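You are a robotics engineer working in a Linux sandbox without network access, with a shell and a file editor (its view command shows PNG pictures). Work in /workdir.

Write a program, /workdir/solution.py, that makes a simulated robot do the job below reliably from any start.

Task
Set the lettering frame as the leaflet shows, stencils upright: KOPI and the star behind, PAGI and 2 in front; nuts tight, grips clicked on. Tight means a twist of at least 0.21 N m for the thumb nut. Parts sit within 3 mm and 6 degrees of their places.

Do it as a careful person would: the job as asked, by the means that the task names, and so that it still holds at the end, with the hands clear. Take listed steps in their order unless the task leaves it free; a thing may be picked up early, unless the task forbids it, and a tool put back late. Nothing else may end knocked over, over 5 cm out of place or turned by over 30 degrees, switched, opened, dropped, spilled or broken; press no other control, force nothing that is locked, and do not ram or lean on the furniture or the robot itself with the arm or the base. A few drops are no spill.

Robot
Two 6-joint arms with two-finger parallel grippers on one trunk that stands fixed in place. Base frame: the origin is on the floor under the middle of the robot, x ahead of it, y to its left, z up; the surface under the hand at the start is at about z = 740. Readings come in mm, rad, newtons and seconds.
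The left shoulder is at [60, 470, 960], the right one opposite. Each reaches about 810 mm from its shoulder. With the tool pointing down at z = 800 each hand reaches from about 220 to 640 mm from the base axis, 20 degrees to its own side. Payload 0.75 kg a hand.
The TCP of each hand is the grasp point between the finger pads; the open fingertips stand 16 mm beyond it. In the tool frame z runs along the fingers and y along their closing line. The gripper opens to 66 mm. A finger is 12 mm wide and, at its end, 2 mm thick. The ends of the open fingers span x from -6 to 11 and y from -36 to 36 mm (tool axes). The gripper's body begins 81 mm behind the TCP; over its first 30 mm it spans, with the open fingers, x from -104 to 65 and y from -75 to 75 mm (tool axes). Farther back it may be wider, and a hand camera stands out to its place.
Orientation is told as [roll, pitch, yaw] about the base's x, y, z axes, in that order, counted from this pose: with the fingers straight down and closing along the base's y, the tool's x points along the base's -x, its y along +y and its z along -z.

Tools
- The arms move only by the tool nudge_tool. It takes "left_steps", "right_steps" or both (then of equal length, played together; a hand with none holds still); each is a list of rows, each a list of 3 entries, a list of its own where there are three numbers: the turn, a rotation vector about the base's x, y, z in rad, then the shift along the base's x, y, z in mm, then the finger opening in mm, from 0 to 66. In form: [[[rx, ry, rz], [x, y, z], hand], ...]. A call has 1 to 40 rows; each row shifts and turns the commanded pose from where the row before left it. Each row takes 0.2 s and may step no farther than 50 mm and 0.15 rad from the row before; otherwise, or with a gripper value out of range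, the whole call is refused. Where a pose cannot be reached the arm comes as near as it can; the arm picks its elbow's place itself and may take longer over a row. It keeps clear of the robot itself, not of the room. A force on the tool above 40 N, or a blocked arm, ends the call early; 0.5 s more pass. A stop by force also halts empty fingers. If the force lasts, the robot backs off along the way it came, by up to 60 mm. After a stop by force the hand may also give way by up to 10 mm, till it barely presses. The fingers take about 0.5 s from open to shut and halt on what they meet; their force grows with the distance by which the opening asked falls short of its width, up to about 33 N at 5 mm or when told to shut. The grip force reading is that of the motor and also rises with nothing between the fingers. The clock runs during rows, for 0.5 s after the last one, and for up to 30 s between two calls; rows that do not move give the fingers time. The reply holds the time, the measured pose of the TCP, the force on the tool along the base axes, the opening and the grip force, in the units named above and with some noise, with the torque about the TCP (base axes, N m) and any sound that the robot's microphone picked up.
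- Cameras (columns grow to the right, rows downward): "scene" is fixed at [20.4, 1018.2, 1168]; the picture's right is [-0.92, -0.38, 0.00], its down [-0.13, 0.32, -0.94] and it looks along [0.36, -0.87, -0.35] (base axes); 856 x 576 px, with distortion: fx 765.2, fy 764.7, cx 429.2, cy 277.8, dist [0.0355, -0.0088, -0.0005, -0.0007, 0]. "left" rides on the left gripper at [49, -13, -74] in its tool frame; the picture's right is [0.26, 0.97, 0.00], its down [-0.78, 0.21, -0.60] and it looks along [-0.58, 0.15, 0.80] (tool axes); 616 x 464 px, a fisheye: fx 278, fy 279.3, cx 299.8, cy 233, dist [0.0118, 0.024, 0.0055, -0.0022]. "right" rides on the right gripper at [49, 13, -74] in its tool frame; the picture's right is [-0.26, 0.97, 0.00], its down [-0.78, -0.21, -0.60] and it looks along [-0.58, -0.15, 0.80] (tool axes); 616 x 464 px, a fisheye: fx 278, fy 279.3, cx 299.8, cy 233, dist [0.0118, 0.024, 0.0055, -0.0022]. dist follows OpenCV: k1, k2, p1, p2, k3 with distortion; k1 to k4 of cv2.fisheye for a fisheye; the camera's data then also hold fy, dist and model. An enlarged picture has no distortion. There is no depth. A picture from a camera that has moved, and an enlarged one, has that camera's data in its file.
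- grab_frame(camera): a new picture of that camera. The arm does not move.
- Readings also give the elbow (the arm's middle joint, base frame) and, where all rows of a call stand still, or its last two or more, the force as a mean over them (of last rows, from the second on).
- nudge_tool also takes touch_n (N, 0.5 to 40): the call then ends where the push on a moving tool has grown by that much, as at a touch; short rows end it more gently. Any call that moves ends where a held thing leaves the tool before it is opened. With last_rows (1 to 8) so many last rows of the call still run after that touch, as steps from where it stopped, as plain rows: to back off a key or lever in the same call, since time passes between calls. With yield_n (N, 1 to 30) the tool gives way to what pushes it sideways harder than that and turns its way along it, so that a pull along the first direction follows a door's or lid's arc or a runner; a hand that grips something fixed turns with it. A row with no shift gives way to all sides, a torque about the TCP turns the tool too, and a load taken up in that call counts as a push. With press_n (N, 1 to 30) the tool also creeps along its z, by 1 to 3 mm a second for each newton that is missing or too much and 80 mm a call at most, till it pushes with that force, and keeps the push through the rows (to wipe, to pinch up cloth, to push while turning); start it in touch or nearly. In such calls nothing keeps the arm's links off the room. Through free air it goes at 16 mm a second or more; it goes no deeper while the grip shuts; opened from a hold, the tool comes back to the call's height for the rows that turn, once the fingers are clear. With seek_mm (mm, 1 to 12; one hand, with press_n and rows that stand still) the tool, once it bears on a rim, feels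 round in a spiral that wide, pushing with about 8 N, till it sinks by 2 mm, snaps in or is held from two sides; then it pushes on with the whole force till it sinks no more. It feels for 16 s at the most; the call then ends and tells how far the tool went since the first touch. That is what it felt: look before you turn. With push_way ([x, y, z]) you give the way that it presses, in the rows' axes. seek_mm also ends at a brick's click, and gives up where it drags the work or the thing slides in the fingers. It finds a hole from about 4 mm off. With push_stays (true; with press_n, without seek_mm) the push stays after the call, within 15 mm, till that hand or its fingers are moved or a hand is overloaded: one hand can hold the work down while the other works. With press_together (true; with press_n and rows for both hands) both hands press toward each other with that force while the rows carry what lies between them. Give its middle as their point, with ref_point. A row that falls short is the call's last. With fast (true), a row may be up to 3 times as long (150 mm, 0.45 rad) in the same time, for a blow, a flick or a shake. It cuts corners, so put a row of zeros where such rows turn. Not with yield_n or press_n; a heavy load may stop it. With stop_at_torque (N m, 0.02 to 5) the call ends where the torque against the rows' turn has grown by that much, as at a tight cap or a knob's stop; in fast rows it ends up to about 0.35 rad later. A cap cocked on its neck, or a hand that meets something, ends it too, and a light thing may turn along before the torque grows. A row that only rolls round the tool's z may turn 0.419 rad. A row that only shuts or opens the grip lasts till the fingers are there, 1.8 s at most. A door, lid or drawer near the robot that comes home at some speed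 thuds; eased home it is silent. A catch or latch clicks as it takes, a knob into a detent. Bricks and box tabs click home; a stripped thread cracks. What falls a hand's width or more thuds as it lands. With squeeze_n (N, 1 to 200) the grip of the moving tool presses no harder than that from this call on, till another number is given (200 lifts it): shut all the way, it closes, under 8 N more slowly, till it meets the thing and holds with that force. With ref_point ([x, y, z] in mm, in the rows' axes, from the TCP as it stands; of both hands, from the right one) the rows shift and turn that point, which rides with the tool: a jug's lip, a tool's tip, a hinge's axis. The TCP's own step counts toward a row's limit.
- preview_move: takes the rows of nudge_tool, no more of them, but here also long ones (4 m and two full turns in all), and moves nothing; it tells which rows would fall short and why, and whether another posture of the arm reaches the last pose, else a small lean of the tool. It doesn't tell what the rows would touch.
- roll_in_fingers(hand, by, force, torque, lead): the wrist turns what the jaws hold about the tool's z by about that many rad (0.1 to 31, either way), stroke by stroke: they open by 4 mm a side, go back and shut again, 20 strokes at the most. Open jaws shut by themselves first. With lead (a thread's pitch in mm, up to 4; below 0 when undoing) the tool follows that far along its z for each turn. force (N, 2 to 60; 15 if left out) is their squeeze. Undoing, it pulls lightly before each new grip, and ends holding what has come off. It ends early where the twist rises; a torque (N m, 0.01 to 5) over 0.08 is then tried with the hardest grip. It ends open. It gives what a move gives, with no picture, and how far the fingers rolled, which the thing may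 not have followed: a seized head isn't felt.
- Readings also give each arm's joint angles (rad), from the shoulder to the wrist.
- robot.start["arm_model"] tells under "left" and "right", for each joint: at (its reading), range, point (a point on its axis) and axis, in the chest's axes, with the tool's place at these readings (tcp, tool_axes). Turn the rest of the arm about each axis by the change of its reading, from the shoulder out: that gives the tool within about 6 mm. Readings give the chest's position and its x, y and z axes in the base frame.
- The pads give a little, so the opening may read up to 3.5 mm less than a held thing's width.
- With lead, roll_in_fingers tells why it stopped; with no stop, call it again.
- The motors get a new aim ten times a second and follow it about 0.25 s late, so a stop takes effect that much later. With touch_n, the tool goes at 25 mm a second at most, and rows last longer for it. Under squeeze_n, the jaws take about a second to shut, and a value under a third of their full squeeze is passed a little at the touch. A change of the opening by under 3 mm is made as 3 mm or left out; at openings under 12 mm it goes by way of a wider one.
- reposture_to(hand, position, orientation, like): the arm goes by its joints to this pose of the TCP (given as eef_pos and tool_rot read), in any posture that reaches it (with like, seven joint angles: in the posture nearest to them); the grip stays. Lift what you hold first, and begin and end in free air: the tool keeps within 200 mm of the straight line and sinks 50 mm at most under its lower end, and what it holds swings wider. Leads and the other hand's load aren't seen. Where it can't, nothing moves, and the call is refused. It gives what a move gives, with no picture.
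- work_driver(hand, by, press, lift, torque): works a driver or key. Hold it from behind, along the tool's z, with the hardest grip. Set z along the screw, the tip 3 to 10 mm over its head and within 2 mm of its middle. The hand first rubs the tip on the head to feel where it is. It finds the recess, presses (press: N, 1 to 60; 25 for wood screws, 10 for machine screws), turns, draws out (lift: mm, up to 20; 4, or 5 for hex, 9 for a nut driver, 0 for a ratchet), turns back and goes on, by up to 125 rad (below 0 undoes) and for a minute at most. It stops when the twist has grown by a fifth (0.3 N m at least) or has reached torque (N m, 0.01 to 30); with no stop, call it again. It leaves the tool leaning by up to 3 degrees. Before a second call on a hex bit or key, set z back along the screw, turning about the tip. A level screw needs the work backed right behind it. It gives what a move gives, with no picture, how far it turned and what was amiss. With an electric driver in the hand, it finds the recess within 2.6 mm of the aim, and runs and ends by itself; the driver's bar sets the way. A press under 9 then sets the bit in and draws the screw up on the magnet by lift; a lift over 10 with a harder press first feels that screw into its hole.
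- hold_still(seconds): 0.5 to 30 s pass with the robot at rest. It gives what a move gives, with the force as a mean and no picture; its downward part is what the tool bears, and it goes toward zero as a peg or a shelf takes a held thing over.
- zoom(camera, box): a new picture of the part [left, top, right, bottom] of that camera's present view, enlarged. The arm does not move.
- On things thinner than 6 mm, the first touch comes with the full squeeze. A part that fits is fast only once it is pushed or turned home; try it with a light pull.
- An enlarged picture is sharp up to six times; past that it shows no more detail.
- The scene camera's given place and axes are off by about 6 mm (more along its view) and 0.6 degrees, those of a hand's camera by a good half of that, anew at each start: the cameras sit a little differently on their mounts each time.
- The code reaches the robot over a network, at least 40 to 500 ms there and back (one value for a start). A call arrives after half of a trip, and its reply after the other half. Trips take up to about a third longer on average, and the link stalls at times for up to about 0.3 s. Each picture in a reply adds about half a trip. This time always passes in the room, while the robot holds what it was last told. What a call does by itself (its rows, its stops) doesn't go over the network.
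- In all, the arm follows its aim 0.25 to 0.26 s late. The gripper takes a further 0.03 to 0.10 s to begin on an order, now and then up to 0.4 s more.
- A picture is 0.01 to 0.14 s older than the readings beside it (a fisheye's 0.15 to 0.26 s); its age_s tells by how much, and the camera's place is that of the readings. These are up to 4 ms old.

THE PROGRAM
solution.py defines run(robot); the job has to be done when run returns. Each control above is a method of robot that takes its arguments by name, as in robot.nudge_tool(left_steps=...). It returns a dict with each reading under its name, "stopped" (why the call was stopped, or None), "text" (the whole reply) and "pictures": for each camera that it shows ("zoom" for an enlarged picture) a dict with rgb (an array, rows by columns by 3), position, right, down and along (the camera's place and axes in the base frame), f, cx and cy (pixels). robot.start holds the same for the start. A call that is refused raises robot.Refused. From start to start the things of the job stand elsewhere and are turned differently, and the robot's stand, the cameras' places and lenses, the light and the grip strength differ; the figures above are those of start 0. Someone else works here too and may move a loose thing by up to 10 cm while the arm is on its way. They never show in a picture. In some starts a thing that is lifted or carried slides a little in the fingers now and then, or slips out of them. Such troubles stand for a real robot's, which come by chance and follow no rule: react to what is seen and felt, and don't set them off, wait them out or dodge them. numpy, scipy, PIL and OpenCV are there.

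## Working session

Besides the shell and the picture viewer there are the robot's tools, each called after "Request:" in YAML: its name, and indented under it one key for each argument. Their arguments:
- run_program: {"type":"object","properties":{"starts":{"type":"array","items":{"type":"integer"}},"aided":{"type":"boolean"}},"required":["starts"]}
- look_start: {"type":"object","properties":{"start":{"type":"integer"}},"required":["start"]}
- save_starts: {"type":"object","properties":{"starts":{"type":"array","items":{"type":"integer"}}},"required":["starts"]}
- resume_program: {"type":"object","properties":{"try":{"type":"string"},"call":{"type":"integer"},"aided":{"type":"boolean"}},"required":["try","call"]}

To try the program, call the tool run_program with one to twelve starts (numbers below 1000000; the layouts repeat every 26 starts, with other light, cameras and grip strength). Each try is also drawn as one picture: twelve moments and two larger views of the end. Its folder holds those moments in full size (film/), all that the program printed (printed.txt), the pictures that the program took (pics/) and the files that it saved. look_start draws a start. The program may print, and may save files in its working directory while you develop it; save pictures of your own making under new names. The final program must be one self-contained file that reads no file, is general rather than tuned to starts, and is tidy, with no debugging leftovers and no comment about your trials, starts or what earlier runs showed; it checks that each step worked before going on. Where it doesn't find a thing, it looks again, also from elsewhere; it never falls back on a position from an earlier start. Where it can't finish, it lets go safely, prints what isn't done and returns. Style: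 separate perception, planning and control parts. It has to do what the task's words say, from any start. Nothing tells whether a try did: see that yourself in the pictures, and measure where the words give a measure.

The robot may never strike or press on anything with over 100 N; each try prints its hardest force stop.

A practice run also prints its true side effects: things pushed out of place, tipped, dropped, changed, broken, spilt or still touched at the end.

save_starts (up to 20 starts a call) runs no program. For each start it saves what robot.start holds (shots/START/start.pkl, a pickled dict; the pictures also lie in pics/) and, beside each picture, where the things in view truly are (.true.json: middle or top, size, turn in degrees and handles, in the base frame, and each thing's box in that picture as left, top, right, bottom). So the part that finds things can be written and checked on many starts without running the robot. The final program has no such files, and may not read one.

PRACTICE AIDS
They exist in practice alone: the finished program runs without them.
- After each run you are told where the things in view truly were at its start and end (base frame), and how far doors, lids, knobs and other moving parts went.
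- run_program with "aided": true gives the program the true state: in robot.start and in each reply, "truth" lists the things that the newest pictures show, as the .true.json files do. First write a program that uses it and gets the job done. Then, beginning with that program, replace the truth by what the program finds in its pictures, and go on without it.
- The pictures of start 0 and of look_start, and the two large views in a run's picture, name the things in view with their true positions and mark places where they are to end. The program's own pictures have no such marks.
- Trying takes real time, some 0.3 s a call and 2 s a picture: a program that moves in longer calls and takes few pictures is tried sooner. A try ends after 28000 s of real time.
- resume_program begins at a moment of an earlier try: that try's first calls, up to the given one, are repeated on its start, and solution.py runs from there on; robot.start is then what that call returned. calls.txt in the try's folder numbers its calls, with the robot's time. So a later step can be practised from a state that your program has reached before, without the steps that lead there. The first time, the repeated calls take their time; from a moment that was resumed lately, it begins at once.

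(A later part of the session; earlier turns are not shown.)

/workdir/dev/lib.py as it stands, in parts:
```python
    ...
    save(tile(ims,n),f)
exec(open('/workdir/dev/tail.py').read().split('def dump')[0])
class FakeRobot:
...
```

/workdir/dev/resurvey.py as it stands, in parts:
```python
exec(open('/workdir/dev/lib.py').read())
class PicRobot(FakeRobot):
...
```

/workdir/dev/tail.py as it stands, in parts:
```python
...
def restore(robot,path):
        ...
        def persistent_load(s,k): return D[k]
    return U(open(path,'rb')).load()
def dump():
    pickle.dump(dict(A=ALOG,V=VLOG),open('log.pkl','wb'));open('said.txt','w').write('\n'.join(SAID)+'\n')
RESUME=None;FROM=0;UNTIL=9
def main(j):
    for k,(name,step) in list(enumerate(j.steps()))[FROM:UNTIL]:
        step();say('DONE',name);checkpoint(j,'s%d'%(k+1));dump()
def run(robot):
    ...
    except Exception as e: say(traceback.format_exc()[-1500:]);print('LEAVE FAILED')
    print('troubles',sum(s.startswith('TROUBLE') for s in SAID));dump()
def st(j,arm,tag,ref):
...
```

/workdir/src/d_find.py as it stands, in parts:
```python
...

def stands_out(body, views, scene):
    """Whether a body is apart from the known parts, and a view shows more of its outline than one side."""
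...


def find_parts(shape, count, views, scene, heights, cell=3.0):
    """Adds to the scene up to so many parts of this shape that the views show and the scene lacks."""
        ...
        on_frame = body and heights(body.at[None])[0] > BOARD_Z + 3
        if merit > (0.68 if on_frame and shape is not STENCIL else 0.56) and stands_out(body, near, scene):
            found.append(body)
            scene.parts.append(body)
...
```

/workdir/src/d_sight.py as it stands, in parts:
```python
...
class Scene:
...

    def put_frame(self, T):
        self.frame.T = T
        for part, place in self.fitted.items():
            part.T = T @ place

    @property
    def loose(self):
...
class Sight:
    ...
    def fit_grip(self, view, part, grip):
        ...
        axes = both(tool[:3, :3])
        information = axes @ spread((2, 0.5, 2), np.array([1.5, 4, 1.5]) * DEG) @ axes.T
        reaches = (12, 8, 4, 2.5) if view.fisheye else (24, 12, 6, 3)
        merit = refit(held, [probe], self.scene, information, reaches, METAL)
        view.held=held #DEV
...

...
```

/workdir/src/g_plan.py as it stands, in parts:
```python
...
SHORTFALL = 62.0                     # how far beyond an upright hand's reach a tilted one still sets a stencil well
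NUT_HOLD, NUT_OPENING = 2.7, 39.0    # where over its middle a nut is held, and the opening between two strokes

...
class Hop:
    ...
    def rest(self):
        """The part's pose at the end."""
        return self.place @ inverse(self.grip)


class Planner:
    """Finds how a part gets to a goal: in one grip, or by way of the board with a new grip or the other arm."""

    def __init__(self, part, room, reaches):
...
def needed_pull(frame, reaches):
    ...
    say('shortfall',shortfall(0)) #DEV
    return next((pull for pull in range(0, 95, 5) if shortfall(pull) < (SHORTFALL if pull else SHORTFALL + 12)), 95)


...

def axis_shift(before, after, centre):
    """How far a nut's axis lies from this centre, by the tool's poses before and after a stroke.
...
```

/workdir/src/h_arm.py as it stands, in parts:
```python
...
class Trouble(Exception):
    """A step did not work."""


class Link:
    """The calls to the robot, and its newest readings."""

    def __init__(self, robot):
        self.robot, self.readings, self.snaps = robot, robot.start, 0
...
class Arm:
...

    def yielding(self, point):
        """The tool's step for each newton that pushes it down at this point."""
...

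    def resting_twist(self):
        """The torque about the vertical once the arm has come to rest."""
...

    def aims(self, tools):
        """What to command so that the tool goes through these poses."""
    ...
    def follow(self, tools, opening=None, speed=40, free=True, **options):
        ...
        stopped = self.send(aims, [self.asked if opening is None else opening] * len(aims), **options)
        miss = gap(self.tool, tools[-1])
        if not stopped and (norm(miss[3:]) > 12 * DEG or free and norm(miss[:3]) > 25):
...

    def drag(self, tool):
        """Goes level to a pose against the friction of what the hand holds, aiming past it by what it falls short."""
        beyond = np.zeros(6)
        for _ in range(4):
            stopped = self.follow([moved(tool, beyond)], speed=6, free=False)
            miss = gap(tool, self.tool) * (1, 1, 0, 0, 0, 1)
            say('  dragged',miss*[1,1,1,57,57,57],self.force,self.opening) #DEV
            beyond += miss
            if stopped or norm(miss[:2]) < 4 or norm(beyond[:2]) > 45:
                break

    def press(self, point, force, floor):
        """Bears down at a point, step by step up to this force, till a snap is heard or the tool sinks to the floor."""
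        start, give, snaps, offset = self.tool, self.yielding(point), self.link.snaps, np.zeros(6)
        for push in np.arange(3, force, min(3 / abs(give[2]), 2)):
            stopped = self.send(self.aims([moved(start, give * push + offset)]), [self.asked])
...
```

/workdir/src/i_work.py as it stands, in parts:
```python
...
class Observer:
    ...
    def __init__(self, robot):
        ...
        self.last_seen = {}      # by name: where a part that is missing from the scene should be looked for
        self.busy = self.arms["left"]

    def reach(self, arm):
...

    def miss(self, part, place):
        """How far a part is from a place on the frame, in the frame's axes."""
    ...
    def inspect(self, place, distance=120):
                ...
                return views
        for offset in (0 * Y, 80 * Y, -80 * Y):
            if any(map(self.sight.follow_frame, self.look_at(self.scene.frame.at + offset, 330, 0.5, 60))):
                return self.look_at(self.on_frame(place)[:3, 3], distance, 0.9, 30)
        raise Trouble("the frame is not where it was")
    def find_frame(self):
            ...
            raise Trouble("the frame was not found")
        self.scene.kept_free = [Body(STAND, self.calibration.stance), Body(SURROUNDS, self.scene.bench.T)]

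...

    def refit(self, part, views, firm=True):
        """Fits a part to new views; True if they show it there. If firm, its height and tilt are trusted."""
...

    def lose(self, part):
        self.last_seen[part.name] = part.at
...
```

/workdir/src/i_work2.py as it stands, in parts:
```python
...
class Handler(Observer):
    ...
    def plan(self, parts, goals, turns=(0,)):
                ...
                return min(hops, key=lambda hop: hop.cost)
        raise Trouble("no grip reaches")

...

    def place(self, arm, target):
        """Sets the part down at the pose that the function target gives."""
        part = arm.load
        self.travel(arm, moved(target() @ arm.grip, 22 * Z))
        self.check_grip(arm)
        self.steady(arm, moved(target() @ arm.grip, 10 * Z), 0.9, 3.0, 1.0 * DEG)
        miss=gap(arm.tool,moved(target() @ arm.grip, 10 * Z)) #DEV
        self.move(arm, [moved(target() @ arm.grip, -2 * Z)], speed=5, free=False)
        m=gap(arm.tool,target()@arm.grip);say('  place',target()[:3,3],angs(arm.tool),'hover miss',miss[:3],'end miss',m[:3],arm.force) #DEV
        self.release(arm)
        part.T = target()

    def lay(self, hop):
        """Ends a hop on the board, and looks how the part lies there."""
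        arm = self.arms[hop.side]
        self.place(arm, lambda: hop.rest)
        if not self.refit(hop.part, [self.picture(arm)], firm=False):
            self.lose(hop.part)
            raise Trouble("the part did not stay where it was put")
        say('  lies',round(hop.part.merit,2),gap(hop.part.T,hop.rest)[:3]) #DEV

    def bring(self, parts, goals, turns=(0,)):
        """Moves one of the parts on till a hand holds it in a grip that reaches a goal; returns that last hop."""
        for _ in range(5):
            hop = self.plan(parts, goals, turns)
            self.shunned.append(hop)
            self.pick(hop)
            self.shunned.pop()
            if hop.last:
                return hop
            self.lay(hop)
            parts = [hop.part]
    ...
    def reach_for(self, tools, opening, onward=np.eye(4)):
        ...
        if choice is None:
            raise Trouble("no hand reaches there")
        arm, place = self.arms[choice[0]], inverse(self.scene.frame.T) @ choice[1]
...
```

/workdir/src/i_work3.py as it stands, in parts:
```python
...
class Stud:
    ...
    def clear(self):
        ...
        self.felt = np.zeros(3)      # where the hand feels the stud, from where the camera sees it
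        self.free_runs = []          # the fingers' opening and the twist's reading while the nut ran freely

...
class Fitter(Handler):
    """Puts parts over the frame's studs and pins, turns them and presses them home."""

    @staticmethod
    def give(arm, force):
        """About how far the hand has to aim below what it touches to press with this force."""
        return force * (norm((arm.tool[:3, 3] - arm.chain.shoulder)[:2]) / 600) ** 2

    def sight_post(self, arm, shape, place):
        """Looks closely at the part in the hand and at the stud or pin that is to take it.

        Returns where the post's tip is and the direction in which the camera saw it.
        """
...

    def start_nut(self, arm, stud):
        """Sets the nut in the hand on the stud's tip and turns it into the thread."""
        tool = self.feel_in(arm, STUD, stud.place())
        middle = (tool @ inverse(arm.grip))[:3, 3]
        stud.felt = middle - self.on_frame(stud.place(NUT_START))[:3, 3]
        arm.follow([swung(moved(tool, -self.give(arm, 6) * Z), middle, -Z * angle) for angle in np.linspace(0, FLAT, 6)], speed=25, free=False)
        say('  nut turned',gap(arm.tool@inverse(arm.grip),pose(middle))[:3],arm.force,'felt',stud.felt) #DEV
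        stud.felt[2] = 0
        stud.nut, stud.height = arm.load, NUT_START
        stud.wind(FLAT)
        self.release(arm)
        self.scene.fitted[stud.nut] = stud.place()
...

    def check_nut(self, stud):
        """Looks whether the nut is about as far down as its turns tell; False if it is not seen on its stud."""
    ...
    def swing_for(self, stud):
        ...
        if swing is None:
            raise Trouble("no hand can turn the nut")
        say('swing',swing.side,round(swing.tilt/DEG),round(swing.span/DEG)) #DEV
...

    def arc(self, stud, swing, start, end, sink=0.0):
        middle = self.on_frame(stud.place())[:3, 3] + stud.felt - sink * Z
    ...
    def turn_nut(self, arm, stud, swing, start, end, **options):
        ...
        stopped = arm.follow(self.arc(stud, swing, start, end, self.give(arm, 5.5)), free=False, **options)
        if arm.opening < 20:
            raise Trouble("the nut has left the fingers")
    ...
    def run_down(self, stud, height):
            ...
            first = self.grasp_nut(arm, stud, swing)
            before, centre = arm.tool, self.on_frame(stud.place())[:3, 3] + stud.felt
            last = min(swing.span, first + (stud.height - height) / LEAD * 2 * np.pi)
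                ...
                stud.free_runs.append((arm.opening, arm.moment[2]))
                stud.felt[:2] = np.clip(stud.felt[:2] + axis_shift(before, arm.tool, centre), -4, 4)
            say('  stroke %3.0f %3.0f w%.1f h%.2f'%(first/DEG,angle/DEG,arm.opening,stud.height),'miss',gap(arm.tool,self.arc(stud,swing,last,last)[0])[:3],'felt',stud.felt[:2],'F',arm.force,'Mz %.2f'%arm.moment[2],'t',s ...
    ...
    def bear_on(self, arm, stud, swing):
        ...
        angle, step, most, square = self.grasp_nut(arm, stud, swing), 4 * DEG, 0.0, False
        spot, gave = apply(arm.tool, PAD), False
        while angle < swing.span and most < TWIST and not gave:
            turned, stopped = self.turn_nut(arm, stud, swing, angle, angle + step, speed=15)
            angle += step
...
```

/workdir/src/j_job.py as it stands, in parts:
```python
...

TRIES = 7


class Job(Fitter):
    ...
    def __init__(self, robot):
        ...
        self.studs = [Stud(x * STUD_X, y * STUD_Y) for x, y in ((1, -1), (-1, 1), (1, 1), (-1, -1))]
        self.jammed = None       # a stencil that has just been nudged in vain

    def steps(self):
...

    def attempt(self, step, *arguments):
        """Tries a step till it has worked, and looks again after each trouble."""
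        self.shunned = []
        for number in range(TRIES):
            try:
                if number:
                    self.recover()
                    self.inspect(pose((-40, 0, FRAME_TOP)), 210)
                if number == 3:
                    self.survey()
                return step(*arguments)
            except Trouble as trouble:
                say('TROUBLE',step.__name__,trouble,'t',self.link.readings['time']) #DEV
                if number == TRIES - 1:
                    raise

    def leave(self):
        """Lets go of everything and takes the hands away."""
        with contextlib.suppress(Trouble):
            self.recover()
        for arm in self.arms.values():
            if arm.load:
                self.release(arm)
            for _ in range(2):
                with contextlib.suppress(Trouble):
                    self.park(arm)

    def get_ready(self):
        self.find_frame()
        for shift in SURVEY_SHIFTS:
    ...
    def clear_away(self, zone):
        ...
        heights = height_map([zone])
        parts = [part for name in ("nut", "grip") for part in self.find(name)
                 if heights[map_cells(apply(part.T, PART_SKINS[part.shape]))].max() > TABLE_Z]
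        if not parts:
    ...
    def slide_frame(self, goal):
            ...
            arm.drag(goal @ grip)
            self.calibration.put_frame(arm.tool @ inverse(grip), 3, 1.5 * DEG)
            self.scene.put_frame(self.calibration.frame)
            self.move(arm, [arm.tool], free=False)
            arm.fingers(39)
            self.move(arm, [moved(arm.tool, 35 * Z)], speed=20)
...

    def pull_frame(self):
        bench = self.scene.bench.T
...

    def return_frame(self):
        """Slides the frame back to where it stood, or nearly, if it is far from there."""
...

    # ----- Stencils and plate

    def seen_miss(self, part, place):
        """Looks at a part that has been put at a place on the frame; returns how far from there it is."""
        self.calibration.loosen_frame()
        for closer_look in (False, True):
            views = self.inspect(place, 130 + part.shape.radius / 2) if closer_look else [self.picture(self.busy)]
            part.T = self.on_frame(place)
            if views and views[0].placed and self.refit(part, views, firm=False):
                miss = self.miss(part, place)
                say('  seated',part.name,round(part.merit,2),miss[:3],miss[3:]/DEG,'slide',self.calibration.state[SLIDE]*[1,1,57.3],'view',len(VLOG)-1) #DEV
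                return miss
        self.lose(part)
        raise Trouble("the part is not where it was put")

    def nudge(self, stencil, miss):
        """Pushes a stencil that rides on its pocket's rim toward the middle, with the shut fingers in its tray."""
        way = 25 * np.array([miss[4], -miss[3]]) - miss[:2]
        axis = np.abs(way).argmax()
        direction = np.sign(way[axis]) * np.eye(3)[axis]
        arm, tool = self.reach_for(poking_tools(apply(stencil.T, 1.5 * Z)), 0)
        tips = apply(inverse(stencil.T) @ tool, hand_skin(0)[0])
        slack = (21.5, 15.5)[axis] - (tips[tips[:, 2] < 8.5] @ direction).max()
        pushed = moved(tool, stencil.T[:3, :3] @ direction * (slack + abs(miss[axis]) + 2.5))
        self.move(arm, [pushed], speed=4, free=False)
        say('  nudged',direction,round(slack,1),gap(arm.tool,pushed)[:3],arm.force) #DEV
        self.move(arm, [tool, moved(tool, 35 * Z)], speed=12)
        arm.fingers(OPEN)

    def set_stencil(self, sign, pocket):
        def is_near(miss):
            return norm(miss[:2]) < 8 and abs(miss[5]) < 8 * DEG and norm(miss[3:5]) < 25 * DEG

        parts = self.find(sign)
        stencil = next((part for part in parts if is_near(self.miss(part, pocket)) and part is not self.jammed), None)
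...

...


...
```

```bash
cd /workdir; python3 - <<'E'
def sub(p,a,b):
    s=open(p).read();assert s.count(a)==1,(p,a,s.count(a));open(p,'w').write(s.replace(a,b))
def between(p,a,b,new):
    s=open(p).read();i=s.index(a);k=s.index(b,i);open(p,'w').write(s[:i]+new+s[k:])
open('dev/ed.py','w').write('''def sub(p,a,b):
    p='/workdir/src/'+p+'.py';s=open(p).read();assert s.count(a)==1,(p,a,s.count(a));open(p,'w').write(s.replace(a,b))
def between(p,a,b,new):
    p='/workdir/src/'+p+'.py';s=open(p).read();assert s.count(a)==1,(p,a,s.count(a));i=s.index(a);k=s.index(b,i) if b else len(s);open(p,'w').write(s[:i]+new+s[k:])
''')
exec(open('dev/ed.py').read())
between('d_find','def stands_out(','def find_parts(','''def is_plausible(body, views, scene):
    """Whether a body is apart from the known parts; a nut, whose colour tells little, must show more than one edge."""
    core = body.at + 5 * np.array([X, Y, -X, -Y])
    outlines = [Outline(view, body, scene.bodies) for view in views]
    return (height_map(scene.parts)[map_cells(core)].max() < body.at[2]
            and all(norm(body.at - part.at) > 0.8 * body.shape.radius for part in scene.parts if part.shape is body.shape)
            and (body.shape is not NUT or any(len(o) > 10 and norm(o.normals.mean(0)) < 0.85 for o in outlines)))


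def levelled(T):
    """The pose with its z axis turned upright."""
    axis = np.cross(T[:3, 2], Z)
    return moved(T, np.r_[0, 0, 0, unit(axis) * tilt_of(T)])


def grounded(body, view, heights):
    """The pose of a body that lies about on level ground, once it is moved along the line of sight to touch it."""
    T = levelled(body.T) if tilt_of(body.T) < 6 * DEG else body.T
    air, ray = lowest_gap(body.shape, T, heights), unit(body.at - view.at)
    if abs(air) > 5 or ray[2] > -0.4 or np.ptp(heights(apply(T, PART_SKINS[body.shape]))) > 1:
        return body.T
    return moved(T, -ray * air / ray[2])


''')
sub('d_find','stands_out(body, near, scene):\n','is_plausible(body, near, scene):\n            body.T = grounded(body, near[0], heights)\n')
between('i_work','    def refit(self','    def lose(','''    def refit(self, part, views, firm=True, guesses=()):
        """Fits a part to new views, from its pose or from the guesses; True if they show it there.

        If firm, its height and tilt are trusted.
        """
        probes = [Body(part.shape, T) for T in guesses or [part.T]]
        tilt = 0.7 * DEG if firm and abs(part.T[2, 2]) > 0.995 else 5 * DEG
        information = spread((4, 4, 0.8 if firm else 2.5), (tilt, tilt, 5 * DEG))
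        with self.scene.without(part):
            merits = [refit(probe, views, self.scene, information, starts=4) for probe in probes]
        part.merit=max(merits) #DEV
        if max(merits) > 0.5:
            part.T = probes[np.argmax(merits)].T
        return max(merits) > 0.5

''')
sub('d_sight','spread((2, 0.5, 2), np.array([1.5, 4, 1.5]) * DEG)','spread((2.5, 1, 2.5), np.array([1.5, 5, 1.5]) * DEG)')
sub('d_sight','information, reaches, METAL)','information, reaches, METAL, 4)')
between('i_work2','    def place(self','    def bring(','''    def place(self, arm, target):
        """Sets the part down at the pose that the function target gives; where it is shoved aside, the hand steers back."""
        part = arm.load
        self.travel(arm, moved(target() @ arm.grip, 22 * Z))
        self.check_grip(arm)
        tool, aside = target() @ arm.grip, np.zeros(3)
        self.steady(arm, moved(tool, 9 * Z), 0.8, 3.0, 1.0 * DEG)
        hover=gap(arm.tool,moved(tool, 9 * Z)) #DEV
        for _ in range(4):
            self.move(arm, [moved(tool, aside)], speed=4, free=False)
            miss = gap(arm.tool, tool)[:3]
            say('  place',target()[:3,3],angs(arm.tool),'hover miss',hover[:3],'end miss',miss,arm.force) #DEV
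            if miss[2] < 1.2 or norm(miss[:2]) < 0.5:
                break
            aside[:2] -= miss[:2]
        self.release(arm)
        part.T = target()

    def lay(self, hop):
        """Ends a hop on the board, and looks how the part lies there; one that leans a little rights itself."""
        arm, part = self.arms[hop.side], hop.part
        self.place(arm, lambda: hop.rest)
        if tilt_of(part.T) < 25 * DEG:
            part.T = pose((*part.at[:2], hop.ground - part.shape.corners[:, 2].min()), levelled(part.T)[:3, :3])
        views = [self.picture(arm)]
        if not any(self.refit(part, views, firm) for firm in (True, False)):
            self.lose(part)
            raise Trouble("the part did not stay where it was put")
        say('  lies',round(hop.part.merit,2),gap(hop.part.T,hop.rest)[:3]) #DEV

''')
sub('g_plan','''        return self.place @ inverse(self.grip)
''','''        return self.place @ inverse(self.grip)

    @property
    def ground(self):
        return apply(self.rest, self.part.shape.corners)[:, 2].min()
''')
between('j_job','    def seen_miss(','    def set_row(','''    def seen_miss(self, part, place):
        """Looks at a part that has been put at a place on the frame; returns how far from there it is."""
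        self.calibration.loosen_frame()
        places = [place] + [inverse(self.scene.frame.T) @ part.T] * (norm(self.miss(part, place)[:3]) > 2)
        for closer_look in (False, True):
            views = self.inspect(place, 130 + part.shape.radius / 2) if closer_look else [self.picture(self.busy)]
            if views and views[0].placed and self.refit(part, views, False, list(map(self.on_frame, places))):
                miss = self.miss(part, place)
                say('  seated',part.name,round(part.merit,2),miss[:3],miss[3:]/DEG,'slide',self.calibration.state[SLIDE]*[1,1,57.3],'view',len(VLOG)-1) #DEV
                return miss
        self.lose(part)
        raise Trouble("the part is not where it was put")

    def set_stencil(self, sign, pocket):
        """Puts a stencil into a pocket, unless one is there; one that rides on the pocket's rim is picked up again."""
        def is_in(part, slack=1.0):
            miss = self.miss(part, pocket) / slack
            return norm(miss[:2]) < 2.5 and miss[2] < 1.6 and norm(miss[3:]) < 2.5 * DEG

        parts = self.find(sign)
        stencil = next((part for part in parts if is_in(part, 2)), None)
        if stencil:
            self.seen_miss(stencil, pocket)
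        if not stencil or not is_in(stencil):
            hop = self.bring(parts, [(moved(self.on_frame(pocket), Z * rise), cost)
                                     for rise, cost in ((2, 0), (5, 0.5), (8, 1.3))])
            stencil, place = hop.part, pose((*pocket[:2, 3], hop.rest[2, 3] - BOARD_Z))
            self.place(self.arms[hop.side], lambda: self.on_frame(place))
            stencil.T = self.on_frame(pocket)
            self.seen_miss(stencil, pocket)
        if not is_in(stencil):
            raise Trouble("the stencil has not sunk into its pocket")
        self.scene.fitted[stencil] = pocket

''')
sub('j_job','''        self.jammed = None       # a stencil that has just been nudged in vain
''','')
E
cat > dev/jamplan.py <<'E'
exec(open('/workdir/dev/lib.py').read())
for S in sys.argv[1:]:
    j=offline(f'runs/031_start{S}/s2.ckpt',int(S))
    for x in (ROW_X,):
        todo=[(sign,pose((x,(2-k)*PITCH,LEDGE+8))) for k,sign in enumerate(ROWS[x])]
        todo.sort(key=lambda item:-min(norm(j.on_frame(item[1])[:3,3]-arm.chain.shoulder) for arm in j.arms.values()))
        for sign,pocket in todo:
            p=[q for q in j.scene.loose if q.name==sign][0];out=[];t0=time.process_time()
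            goals=[(moved(j.on_frame(pocket),Z*r),c) for r,c in ((2,0),(5,.5),(8,1.3))]
            for d in ([2.3,0,2.3,0,-5*DEG,0],[4,0,4,0,-12*DEG,0],[-2.3,0,2.3,0,5*DEG,0],[0,2,2.5,7*DEG,0,0],[0,-2,2.5,-7*DEG,0,0]):
                p.T=j.on_frame(moved(pocket,d))
                try: h=j.plan([p],goals);out.append('%s%g:%.1f%s'%(h.side[0],h.width,h.cost,'' if h.last else '+'))
                except Trouble: out.append('NONE')
            print(S,sign,out,'%.0fs'%(time.process_time()-t0),flush=True);j.scene.fitted[p]=pocket;j.scene.put_frame(j.scene.frame.T)
import resource;print(resource.getrusage(resource.RUSAGE_SELF).ru_maxrss//1024,'MB')
E
(python3 dev/jamplan.py 46 51 > /tmp/a.txt 2>&1 &  python3 dev/jamplan.py 33 35 > /tmp/b.txt 2>&1; wait); cat /tmp/a.txt /tmp/b.txt
```

```text
46 * ['l40:3.9', 'l40:3.9', 'l40:3.8', 'l52:3.9', 'l52:4.0'] 3s
46 I ['l52:4.0', 'l40:6.5', 'l52:4.1', 'l52:3.5', 'l52:3.7'] 3s
46 P ['l52:4.0', 'l40:6.0', 'l52:4.0', 'l52:3.5', 'l52:3.5'] 2s
46 O ['l52:4.0', 'l40:6.0', 'l52:4.0', 'l52:3.5', 'l52:3.5'] 3s
46 K ['l52:4.0', 'l40:6.2', 'l52:4.0', 'l52:3.5', 'l52:3.5'] 4s
51 * ['l40:4.6', 'l40:4.7', 'l40:4.3', 'l40:5.1', 'l40:4.8'] 2s
51 I ['l52:5.2', 'l40:10.1+', 'l52:5.8', 'l52:5.0', 'l52:5.2'] 5s
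51 P ['l52:4.6', 'l52:7.1', 'l52:5.2', 'l52:4.3', 'l52:4.5'] 3s
51 O ['l52:4.2', 'l52:6.7', 'l52:4.6', 'l52:3.8', 'l52:3.9'] 4s
51 K ['l52:4.0', 'l52:6.4', 'l52:4.2', 'l52:3.5', 'l52:3.6'] 3s
220 MB
33 * ['l40:5.8', 'l40:5.9', 'l40:5.3', 'l52:5.7', 'l40:5.7'] 4s
33 I ['l52:5.0', 'NONE', 'l52:5.5', 'l52:4.7', 'l52:5.0'] 1s
33 P ['l52:4.4', 'l40:9.4+', 'l52:4.7', 'l52:4.0', 'l52:4.2'] 3s
33 O ['l52:4.0', 'l40:6.6', 'l52:4.2', 'l52:3.6', 'l52:3.7'] 2s
33 K ['l52:4.0', 'l40:6.6', 'l52:4.0', 'l52:3.5', 'l52:3.5'] 3s
35 I ['l40:5.8', 'l40:5.9', 'l40:5.4', 'l52:6.2', 'l40:5.8'] 6s
35 * ['r52:7.2', 'NONE', 'r52:9.6', 'r52:7.3', 'r52:7.7'] 6s
35 P ['l52:5.2', 'l52:12.3+', 'l52:5.7', 'l52:4.9', 'l52:5.2'] 4s
35 O ['l52:4.5', 'l52:7.4', 'l52:4.9', 'l52:4.2', 'l52:4.4'] 3s
35 K ['l52:4.1', 'l52:6.7', 'l52:4.5', 'l52:3.9', 'l52:3.9'] 3s
218 MB
```

```bash
cd /workdir; python3 - <<'E'
exec(open('dev/ed.py').read())
between('h_arm','    def yielding(','    def resting_twist','''    def yielding(self, q, lever):
        """The tool's step for each newton that pushes it down at this lever from the TCP."""
        jacobian = self.chain.forward(q)[1]
        return -jacobian @ ((carried_over(lever) @ jacobian)[2] / JOINT_STIFFNESS)

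''')
between('h_arm','    def aims(','        miss = gap(self.tool, tools[-1])','''    def aims(self, tools, push=0.0):
        """What to command so that the tool goes through these poses, its pads bearing down with this force."""
        aims, before = [], self.joints
        for tool in tools:
            reading = self.calibration.reading(self.side, tool)
            q = self.chain.solve(reading)
            aims.append(moved(reading, self.lag.expect(q, q - before) + push * self.yielding(q, tool[:3, :3] @ PAD)))
            before = q
        return aims

    def follow(self, tools, opening=None, speed=40, free=True, push=0.0, start=None, **options):
        """Goes through the poses; free tells that the hand will touch nothing."""
        path = [self.tool if start is None else start] + list(tools)
        aims = self.aims(paced(path, speed, min(speed / 250, 0.14)), push)
        stopped = self.send(aims, [self.asked if opening is None else opening] * len(aims), **options)
''')
between('h_arm','    def drag(','    def press(','''    def drag(self, tool):
        """Goes level to a pose against the friction of what the hand holds, aiming past it by what it falls short."""
        start, end = self.tool, tool
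        for _ in range(4):
            stopped = self.follow([end], speed=6, free=False, start=start)
            miss = gap(tool, self.tool) * (1, 1, 0, 0, 0, 1)
            say('  dragged',miss*[1,1,1,57,57,57],self.force,self.opening) #DEV
            start, end = end, moved(end, miss)
            if stopped or norm(miss[:2]) < 4 or norm(gap(end, tool)[:2]) > 45:
                break
        self.follow([self.tool], free=False)

''')
sub('h_arm','''        start, give, snaps, offset = self.tool, self.yielding(point), self.link.snaps, np.zeros(6)
''','''        start, snaps, offset = self.tool, self.link.snaps, np.zeros(6)
        give = self.yielding(self.joints, point - start[:3, 3])
''')
sub('j_job','''            self.move(arm, [arm.tool], free=False)
            arm.fingers(39)''','''            arm.fingers(39)''')
sub('g_plan','''def axis_shift(''','''def dragged(frame, point, shift):
    """About where the frame gets to when it is dragged by one point."""
    lever = (point - frame[:3, 3]) * (1, 1, 0)
    return moved(swung(frame, point, Z * np.cross(lever, shift)[2] / (100 ** 2 + lever @ lever)), shift)


def axis_shift(''')
sub('i_work3','''        self.free_runs = [] ''','''        self.unseen = 0              # strokes since the camera last saw the nut
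        self.free_runs = [] ''')
sub('i_work3','''    """Puts parts over the frame's studs and pins, turns them and presses them home."""

''','''    """Puts parts over the frame's studs and pins, turns them and presses them home."""

    def __init__(self, robot):
        super().__init__(robot)
        self.pull = 0            # how far toward the robot the frame is to stand during the work

    @property
    def workplace(self):
        return self.scene.bench.T @ pose((-self.pull, 0, 0))

''')
between('i_work3','    def start_nut(','    def check_nut(','''    def start_nut(self, arm, stud):
        """Sets the nut in the hand on the stud's tip and turns it into the thread."""
        tool = self.feel_in(arm, STUD, stud.place())
        middle = (tool @ inverse(arm.grip))[:3, 3]
        arm.follow([swung(tool, middle, -Z * angle) for angle in np.linspace(0, FLAT, 6)], speed=25, free=False, push=6)
        say('  nut turned',gap(arm.tool@inverse(arm.grip),pose(middle))[:3],arm.force,'felt',middle - self.on_frame(stud.place(NUT_START))[:3, 3]) #DEV
        stud.nut = arm.load
        self.book(arm, stud, FLAT)
        self.release(arm)

''')
between('i_work3','    def arc(','        if arm.opening < 20:','''    def middle(self, stud):
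        return self.on_frame(stud.place())[:3, 3] + stud.felt

    def arc(self, stud, swing, start, end):
        return [swing.tool(self.middle(stud), angle) for angle in np.linspace(start, end, int(abs(end - start) / 0.14) + 2)]

    def sight_nut(self, arm, stud):
        """Looks where a nut is, and how it is turned, from the open hand over it."""
        self.calibration.loosen_frame(2.5, 1.2 * DEG)
        before, view = self.middle(stud), self.picture(arm)
        if view.contrary:
            raise Trouble("the frame is not where it was")
        nut = self.on_frame(stud.place())
        probes = [Body(NUT, pose(nut[:3, 3] if view.placed else before, nut[:3, :3] @ turn(Z * yaw))) for yaw in (0, FLAT / 2)]
        with self.scene.without(stud.nut):
            merits = [refit(probe, [view], self.scene, spread((4, 4, 0.7), np.array([1, 1, 10]) * DEG), starts=2)
                      for probe in probes]
        miss = gap(probes[np.argmax(merits)].T, nut)
        if max(merits) > 0.55:
            stud.felt = (miss + gap(arm.tool, view.T @ inverse(view.mount)))[:3] * (1, 1, 0)
            stud.yaw += wrap(miss[5], FLAT)
        elif view.placed:
            stud.felt = np.zeros(3)
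        stud.unseen = 0
        say('  sighted',np.array(merits)*100,miss*[1,1,1,57,57,57],'change',self.middle(stud)-before,'view',len(VLOG)-1,view.placed,'slide',self.calibration.state[SLIDE]*[1,1,57]) #DEV

    def open_on_nut(self, arm, stud, swing):
        """Brings the open fingers to a nut's flats near the start of the swing; returns how far into the swing that is."""
        def first():
            return wrap(swing.first - yaw_of(self.on_frame(stud.place())) - FLAT / 2 + 0.1, FLAT) + FLAT / 2 - 0.1

        def tool(rise=0):
            return swing.tool(self.middle(stud) + rise * Z, first())

        if norm(apply(arm.tool, PAD) - self.middle(stud)) > 14:
            stud.felt = np.zeros(3)
            self.travel(arm, tool(20), NUT_OPENING)
            self.sight_nut(arm, stud)
            self.steady(arm, tool(16), 2.0, 5.0, 3 * DEG)
        else:
            self.move(arm, self.arc(stud, swing, wrap(swing.first - tool_angles(arm.tool)[0] - np.pi / 2) + np.pi / 2, first()))
            if stud.unseen >= 4:
                self.sight_nut(arm, stud)
        self.steady(arm, tool(), 1.2, 1.5, 1.5 * DEG)
        return first()

    def grasp_nut(self, arm, stud, swing):
        """Shuts the fingers on a nut's flats; if the strokes have worked the frame away, drags it back by the nut first."""
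        for may_drag in (True, False):
            first = self.open_on_nut(arm, stud, swing)
            arm.fingers(0)
            if not 24 < arm.opening < 32:
                raise Trouble("the fingers did not close on the nut")
            start, way = arm.tool, ((self.workplace @ stud.place())[:3, 3] - self.middle(stud)) * (1, 1, 0)
            if not may_drag or stud.unseen or norm(way) < 12:
                stud.unseen += 1
                return first
            arm.drag(moved(start, way))
            self.put_frame(dragged(self.scene.frame.T, self.middle(stud), gap(arm.tool, start)[:3] * (1, 1, 0)))
            stud.unseen = 4
            arm.fingers(NUT_OPENING)

    def turn_nut(self, arm, stud, swing, start, end, **options):
        """Turns the hand with the nut, bearing down so that the frame stays; returns the angle and why it stopped."""
        before = tool_angles(arm.tool)[0]
        stopped = arm.follow(self.arc(stud, swing, start, end), free=False, push=5, **options)
''')
sub('i_work3','before, centre = arm.tool, self.on_frame(stud.place())[:3, 3] + stud.felt','before, centre = arm.tool, self.middle(stud)')
sub('i_work3','stud.felt[:2] = np.clip(stud.felt[:2] + axis_shift(before, arm.tool, centre), -4, 4)','stud.felt[:2] += np.clip(axis_shift(before, arm.tool, centre), -2, 2)')
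sub('i_work3','''        spot, gave = apply(arm.tool, PAD), False
''','''        spot, gave = apply(arm.tool, PAD), False
        stud.unseen += 3
''')
sub('j_job','''            self.calibration.put_frame(arm.tool @ inverse(grip), 3, 1.5 * DEG)
            self.scene.put_frame(self.calibration.frame)
''','''            self.put_frame(arm.tool @ inverse(grip))
''')
sub('i_work','''    def miss(self, part, place):''','''    def put_frame(self, T):
        """The frame has been slid to about this pose."""
        self.calibration.put_frame(T, 3, 1.5 * DEG)
        self.scene.put_frame(self.calibration.frame)

    def miss(self, part, place):''')
between('j_job','    def pull_frame(','    def return_frame(','''    def pull_frame(self, more=0):
        bench = self.scene.bench.T
        self.pull = max(needed_pull(bench, self.reaches), min(self.pull + more, LONGEST_PULL))
        if self.pull:
            for _ in range(10):
                if not self.attempt(self.clear_away, swept_zone(bench, self.pull)):
                    break
            self.attempt(self.slide_frame, self.workplace)

''')
sub('g_plan','''    return next((pull for pull in range(0, 95, 5) if shortfall(pull) < (SHORTFALL if pull else SHORTFALL + 12)), 95)
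''','''    return next((pull for pull in range(0, LONGEST_PULL, 5) if shortfall(pull) < SHORTFALL + (0 if pull else 12)), LONGEST_PULL)
''')
sub('g_plan','NUT_HOLD, NUT_OPENING =','LONGEST_PULL = 95                    # how far the frame can come toward the robot on its board\nNUT_HOLD, NUT_OPENING =')
E
grep -n "def turn_nut" -A12 src/i_work3.py; sed -n 1,60p runs/031_start33/said.txt | cut -c1-170 | grep -v "seen\|miss \[.*opening\|  grip"
```

```text
199:    def turn_nut(self, arm, stud, swing, start, end, **options):
200-        """Turns the hand with the nut, bearing down so that the frame stays; returns the angle and why it stopped."""
201-        before = tool_angles(arm.tool)[0]
202-        stopped = arm.follow(self.arc(stud, swing, start, end), free=False, push=5, **options)
203-        if arm.opening < 20:
204-            raise Trouble("the nut has left the fingers")
205-        return wrap(before - tool_angles(arm.tool)[0] - np.pi / 2) + np.pi / 2, stopped
206-
207-    def book(self, arm, stud, angle):
208-        """Notes the turn of a nut that lies flat in the fingers, and has gone about this far."""
209-        stud.wind(angle + wrap(yaw_of(self.on_frame(stud.place())) - tool_angles(arm.tool)[0] - angle, FLAT))
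210-        self.scene.fitted[stud.nut] = stud.place()
211-
  found [('I', [569, -138, 759], 0), ('I', [488, -234, 760], 0), ('*', [677, -291, 760], 0), ('7', [581, -282, 760], 0), ('P', [403, -153, 761], 0), ('2', [410, -224, 761
  found [('plate', [476, 433, 763], 0)] of ['plate']
  found [('grip', [372, -31, 766], 83), ('grip', [297, 203, 758], 175)] of ['grip', 'grip']
  found [('nut', [332, 47, 751], 17), ('nut', [361, 146, 760], 1), ('nut', [406, 93, 761], 3), ('nut', [391, 230, 761], 6)] of ['nut', 'nut', 'nut', 'nut']
DONE finding the frame and the parts
CHECKPOINT s1 t 44.8
shortfall 96.5674492970686
pick nut [390.9 229.5 761.1] left 27.5 [-58   6   2] skew 0 cost 3.2 last True t 44.8
  place [364.  294.  760.1] [0 0 0] hover miss [-0.4  0.5 -0.6] end miss [-0.8 -0.3  0.8] [-8.2  5.1 20.5]
  lies 0.78 [-1.4  2.8  2.9]
pick nut [406.2  93.1 761.3] left 27.5 [111  -3  -1] skew 0 cost 3.7 last True t 84.8
  [17] left ok 0.94 93 28 [ 4.5 -0.4  0.5] [-0.  -0.7  0.1]
  place [407.  306.  760.1] [0 0 0] hover miss [ 0.  -0.   1.4] end miss [0.4 0.4 1.1] [-10.4   4.6  19.6]
  lies 0.79 [0.4 2.4 2.9]
pick nut [332.4  46.7 750.8] left 27.5 [-179  -10    1] skew 0 cost 3.9 last True t 107.3
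  [20] left NOT PLACED 1.0 29 3 [ 0.7  0.1 -0.1] [ 0.1 -0.1  0. ]
  place [351.  259.  760.1] [45  7  0] hover miss [-0.8  0.4  0.3] end miss [ 0.  -0.8  3. ] [-9.4  6.9 24.1]
TROUBLE clear_away the part did not stay where it was put t 132.4
  found [('nut', [349, 257, 761], 5)] of ['nut']
pick grip [372.3 -31.5 765.7] right 27.5 [-30  31   0] skew 0 cost 9.6 last False t 142.7
TROUBLE clear_away the part is not where it was t 150.9
  found [('grip', [379, -30, 766], 81)] of ['grip']
pick grip [379.4 -30.3 765.8] left 27.5 [-34  29   0] skew 0 cost 9.6 last False t 166.7
TROUBLE clear_away the part is not where it was t 172.5
  found [('grip', [376, -27, 766], 81)] of ['grip']
pick grip [375.7 -26.9 765.7] left 27.5 [146 -29   0] skew 0 cost 10.0 last False t 216.5
TROUBLE clear_away the part is not where it was t 230.9
  found [('grip', [376, -30, 765], 85)] of ['grip']
pick grip [376.1 -29.7 765.2] right 27.5 [146 -33   0] skew 0 cost 10.3 last False t 246.1
  place [388.  83. 772.] [30 53  0] hover miss [0.2 0.7 1. ] end miss [0.8 0.2 0.5] [-3.  -8.7  4.7]
  lies 0.64 [0.8 0.3 0.5]
pick grip [388.8  83.3 772.5] left 27.5 [15 -1  0] skew 0 cost 4.0 last True t 273.9
  place [357. 184. 772.] [ 0 -1  0] hover miss [-0.7  0.8 -1.7] end miss [-0.4  0.1  0.7] [-3.2  3.7 14. ]
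TROUBLE clear_away the part did not stay where it was put t 294.7
  found [('grip', [356, 185, 774], 1)] of ['grip']
  dragged [-13.5 -12.7  -0.    0.    0.   -0.9] [14.1 -5.5 -4.9] 30.0
  dragged [-5.2 -8.2 -0.   0.   0.  -2.1] [ 9.1  0.9 -3. ] 30.0
  dragged [-5.2 -7.  -0.  -0.   0.  -1.9] [-1.1 15.   6.4] 30.0
  dragged [-5.1 -6.9 -0.  -0.   0.  -1.8] [ 2.  13.7  8.6] 30.0
  frame [8.7 9.1 0.  0.  0.  1.6]
  [61] left ok 0.83 147 59 [ 3.4 -0.1 -0.2] [-0.  -0.3  0. ]
  dragged [-8.2 -7.2 -0.   0.   0.  -1.9] [ 9.3 -5.1 -0.6] 30.0
```

```bash
cd /workdir; python3 - <<'E'
exec(open('dev/ed.py').read())
sub('h_arm','''    """A step did not work."""

''','''    """A step did not work."""


class OutOfReach(Trouble):
    """No hand gets to where a step needs it."""

''')
sub('i_work2','raise Trouble("no grip reaches")','raise OutOfReach("no grip reaches")')
sub('i_work2','raise Trouble("no hand reaches there")','raise OutOfReach("no hand reaches there")')
sub('i_work3','raise Trouble("no hand can turn the nut")','raise OutOfReach("no hand can turn the nut")')
sub('i_work3','return self.scene.bench.T @ pose((-self.pull, 0, 0))','return self.origin @ pose((-self.pull, 0, 0))')
sub('i_work','''        self.busy = self.arms["left"]
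''','''        self.origin = np.eye(4)  # where the frame stood at first, or where someone else has put it
        self.busy = self.arms["left"]
''')
sub('i_work','''        for offset in (0 * Y, 80 * Y, -80 * Y):
            if any(map(self.sight.follow_frame, self.look_at(self.scene.frame.at + offset, 330, 0.5, 60))):
''','''        before = self.scene.frame.T
        for offset in (0 * Y, 80 * Y, -80 * Y):
            if any(map(self.sight.follow_frame, self.look_at(before[:3, 3] + offset, 330, 0.5, 60))):
                if not self.scene.clamped and norm(gap(self.scene.frame.T, before)[:3]) > 30:
                    self.origin = self.scene.frame.T @ inverse(before) @ self.origin
''')
sub('i_work','''        self.scene.kept_free = [Body(STAND''','''        self.origin = self.scene.bench.T
        self.scene.kept_free = [Body(STAND''')
between('j_job','    def pull_frame(','    # ----- Stencils and plate','''    def pull_frame(self, more=0):
        """Brings the frame within easy reach, and at least so much nearer than it has been."""
        self.pull = max(needed_pull(self.origin, self.reaches), min(self.pull + more, LONGEST_PULL))
        if self.pull:
            for _ in range(10):
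                if not self.attempt(self.clear_away, swept_zone(self.origin, self.pull)):
                    break
            self.attempt(self.slide_frame, self.workplace)

    def return_frame(self):
        """Slides the frame back to where it stood, or nearly, if it is far from there."""
        away = gap(self.scene.frame.T, self.origin)[:3]
        if norm(away) > 35:
            self.attempt(self.slide_frame, moved(self.origin, 15 * unit(away)))

''')
sub('j_job','''        parts = [part for name in ("nut", "grip") for part in self.find(name)
                 if heights''','''        names = {part.name for part in self.scene.loose} | set(self.missing(NUT) + self.missing(KNOB))
        parts = [part for name in ("nut", "grip") if name in names for part in self.find(name)
                 if heights''')
sub('j_job','TRIES = 7\n','TRIES = 7\nMISHAPS = (Trouble, ArithmeticError, LookupError, ValueError, cv2.error)\n')
between('j_job','    def attempt(','    def leave(','''    def attempt(self, step, *arguments):
        """Tries a step till it has worked, and looks again after each trouble."""
        self.shunned = []
        for number in range(TRIES):
            try:
                if number:
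                    self.recover()
                    self.inspect(pose((-40, 0, FRAME_TOP)), 210)
                if number == 3:
                    self.survey()
                return step(*arguments)
            except MISHAPS as mishap:
                say('TROUBLE',step.__name__,mishap if isinstance(mishap,Trouble) else 'BUG '+traceback.format_exc()[-900:],'t',self.link.readings['time']) #DEV
                if number >= (3 if isinstance(mishap, OutOfReach) else TRIES - 1):
                    raise

    def work_through(self, step):
        """Does one of the steps; where no hand reaches, the frame is brought nearer."""
        for _ in range(2):
            with contextlib.suppress(OutOfReach):
                return step()
            self.recover()
            self.pull_frame(25)
        return step()

    def is_filled(self, place):
        return any(np.array_equal(place, taken) for taken in self.scene.fitted.values())

''')
sub('j_job','''        todo.sort(key''','''        todo = [(sign, pocket) for sign, pocket in todo if not self.is_filled(pocket)]
        todo.sort(key''')
sub('j_job','''        for y in (PIN_Y, -PIN_Y):
            self.attempt(self.set_grip, pose((0, y, KNOB_Z)), self.link.snaps)
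''','''        for seat in (pose((0, y, KNOB_Z)) for y in (PIN_Y, -PIN_Y)):
            if not self.is_filled(seat):
                self.attempt(self.set_grip, seat, self.link.snaps)
''')
sub('j_job','''            steps[0][1]()
''','''            job.work_through(steps[0][1])
''')
sub('j_job','''    except Trouble as trouble:
        print(f"Stopped, since {trouble}.''','''    except MISHAPS as mishap:
        print(f"Stopped: {mishap}.''')
s=open('dev/tail.py').read()
s=s.replace("step();say('DONE'","j.work_through(step);say('DONE'").replace("RESUME=None;","import collections;LOGF=collections.deque(maxlen=0)\nRESUME=None;")
s=s.replace("    return U(open(path,'rb')).load()","    j=U(open(path,'rb')).load()\n    if not hasattr(j,'pull'):\n        j.pull=0;j.origin=j.scene.bench.T\n        for s in j.studs: s.unseen=0\n    return j")
s=s.replace("for s in SAID));dump()","for s in SAID),'bugs',sum('BUG' in s for s in SAID),'MB',__import__('resource').getrusage(0).ru_maxrss//1024);dump()")
open('dev/tail.py','w').write(s)
E
cat > /tmp/t.py <<'E'
exec(open('/workdir/dev/lib.py').read())
j=offline('runs/031_start39/s5.ckpt',39)
for stud in j.studs:
    sw=plan_swing(j.on_frame(stud.place(NUT_Z))[:3,3],j.reaches);arm=j.arms[sw.side]
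    for a in (0,sw.span):
        T=sw.tool(j.middle(stud),a);q=arm.chain.solve(j.calibration.reading(sw.side,T))
        print(round(sw.tilt/DEG),'old',5.5*(norm((T[:3,3]-arm.chain.shoulder)[:2])/600)**2,'yield5',5*arm.yielding(q,T[:3,:3]@PAD)*[1,1,1,57,57,57])
E
python3 /tmp/t.py; grep -h -A14 "press 3 " runs/031_start28/said.txt | cut -c1-100 | head -30
```

```text
35 old 7.087093974314365 yield5 [ -3.77   2.87 -12.58   0.77   1.21   0.16]
35 old 7.089340923978494 yield5 [ -3.86   2.67 -12.48   0.9    1.09  -0.16]
0 old 3.0129061751482995 yield5 [-3.18  0.96 -4.99  0.23  0.76  0.  ]
0 old 3.0948965095236316 yield5 [-3.09  0.92 -5.04  0.22  0.75  0.01]
10 old 5.056149108990521 yield5 [-3.6   0.55 -8.25  0.15  1.02  0.06]
10 old 5.054636993953461 yield5 [-3.45  1.04 -8.18  0.3   0.97 -0.04]
15 old 5.167343080607946 yield5 [-2.98  2.28 -8.54  0.62  0.85  0.09]
15 old 5.166772248933788 yield5 [-2.43  2.77 -8.44  0.79  0.68 -0.08]
   press 3 z6.4 [-0.4  0.1] [ 3.3 -0.8  7.3] 26.3
   press 5 z6.3 [-0.4  0.2] [ 3.3 -0.2  8.2] 26.3
   press 7 z6.2 [-0.3  0.1] [ 3.  -2.2 10.1] 26.3
   press 9 z6.1 [-0.1  0.1] [ 5.3 -1.4  9.5] 26.3
   press 11 z5.9 [0. 0.] [ 7.5 -2.4 11.3] 26.3
   press 13 z5.8 [0.1 0. ] [ 3.7 -1.9 12.2] 26.3
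   press 15 z5.8 [0.2 0. ] [ 5.1 -1.7 14.1] 26.3
   press 17 z5.8 [ 0.4 -0.1] [ 2.6 -1.5 16.4] 26.3
   press 19 z5.8 [ 0.4 -0.1] [ 7.1 -2.7 18. ] 26.3
   ['heard: snap'] t 2250.4
   press 21 z4.8 [0.7 0.1] [ 5.  -0.8 21. ] 26.4
  seated grip 0.74 [-0.8 -0.6  1.2] [-0.1  1.3 -0.4] slide [ 1.4  6.  -1. ] view 110
pick grip [222.7 401.4 755. ] left 27.5 [ 52 -11  15] skew 0 cost 13.0 last False t 2255.2
  seen 0.73 [ 0.2 -0.6  0. ] view 111
  miss [-0.6  0.5 -0.7] opening 26.4 grip force 33.3
--
   press 3 z6.7 [ 0.3 -0.1] [ 5.8 -5.1  2.2] 26.5
   press 5 z6.4 [ 0.6 -0.2] [ 0.4 -2.8  3.4] 26.5
   press 6 z6.3 [ 0.7 -0.2] [-2.1  0.9  6.4] 26.5
   press 8 z6.2 [ 0.7 -0.3] [ 4.4 -5.9  6.9] 26.5
   press 9 z6.2 [ 0.6 -0.3] [ 3.  -3.5  9.2] 26.5
   press 11 z6.0 [ 0.8 -0.3] [-2.6  0.3 12.4] 26.5
   press 12 z5.9 [ 0.7 -0.2] [-2.7  2.4 15.3] 26.5
   press 14 z6.0 [0.1 0.4] [-5.   4.1 16.5] 26.5
   press 15 z6.0 [0.  0.3] [-0.3  0.3 18.9] 26.5
   press 17 z6.0 [0.  0.1] [-1.  -0.2 18.9] 26.5
   press 18 z6.0 [-0.1  0.1] [ 2.2 -2.6 21.3] 26.5
   ['heard: snap'] t 2333.7
   press 20 z5.1 [0.3 0.5] [ 1.7 -5.  19.8] 26.5
  seated grip 0.82 [-0.2 -1.   1.6] [-0.  -0.   0.1] slide [ 0.4  6.7 -1.1] view 116
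```

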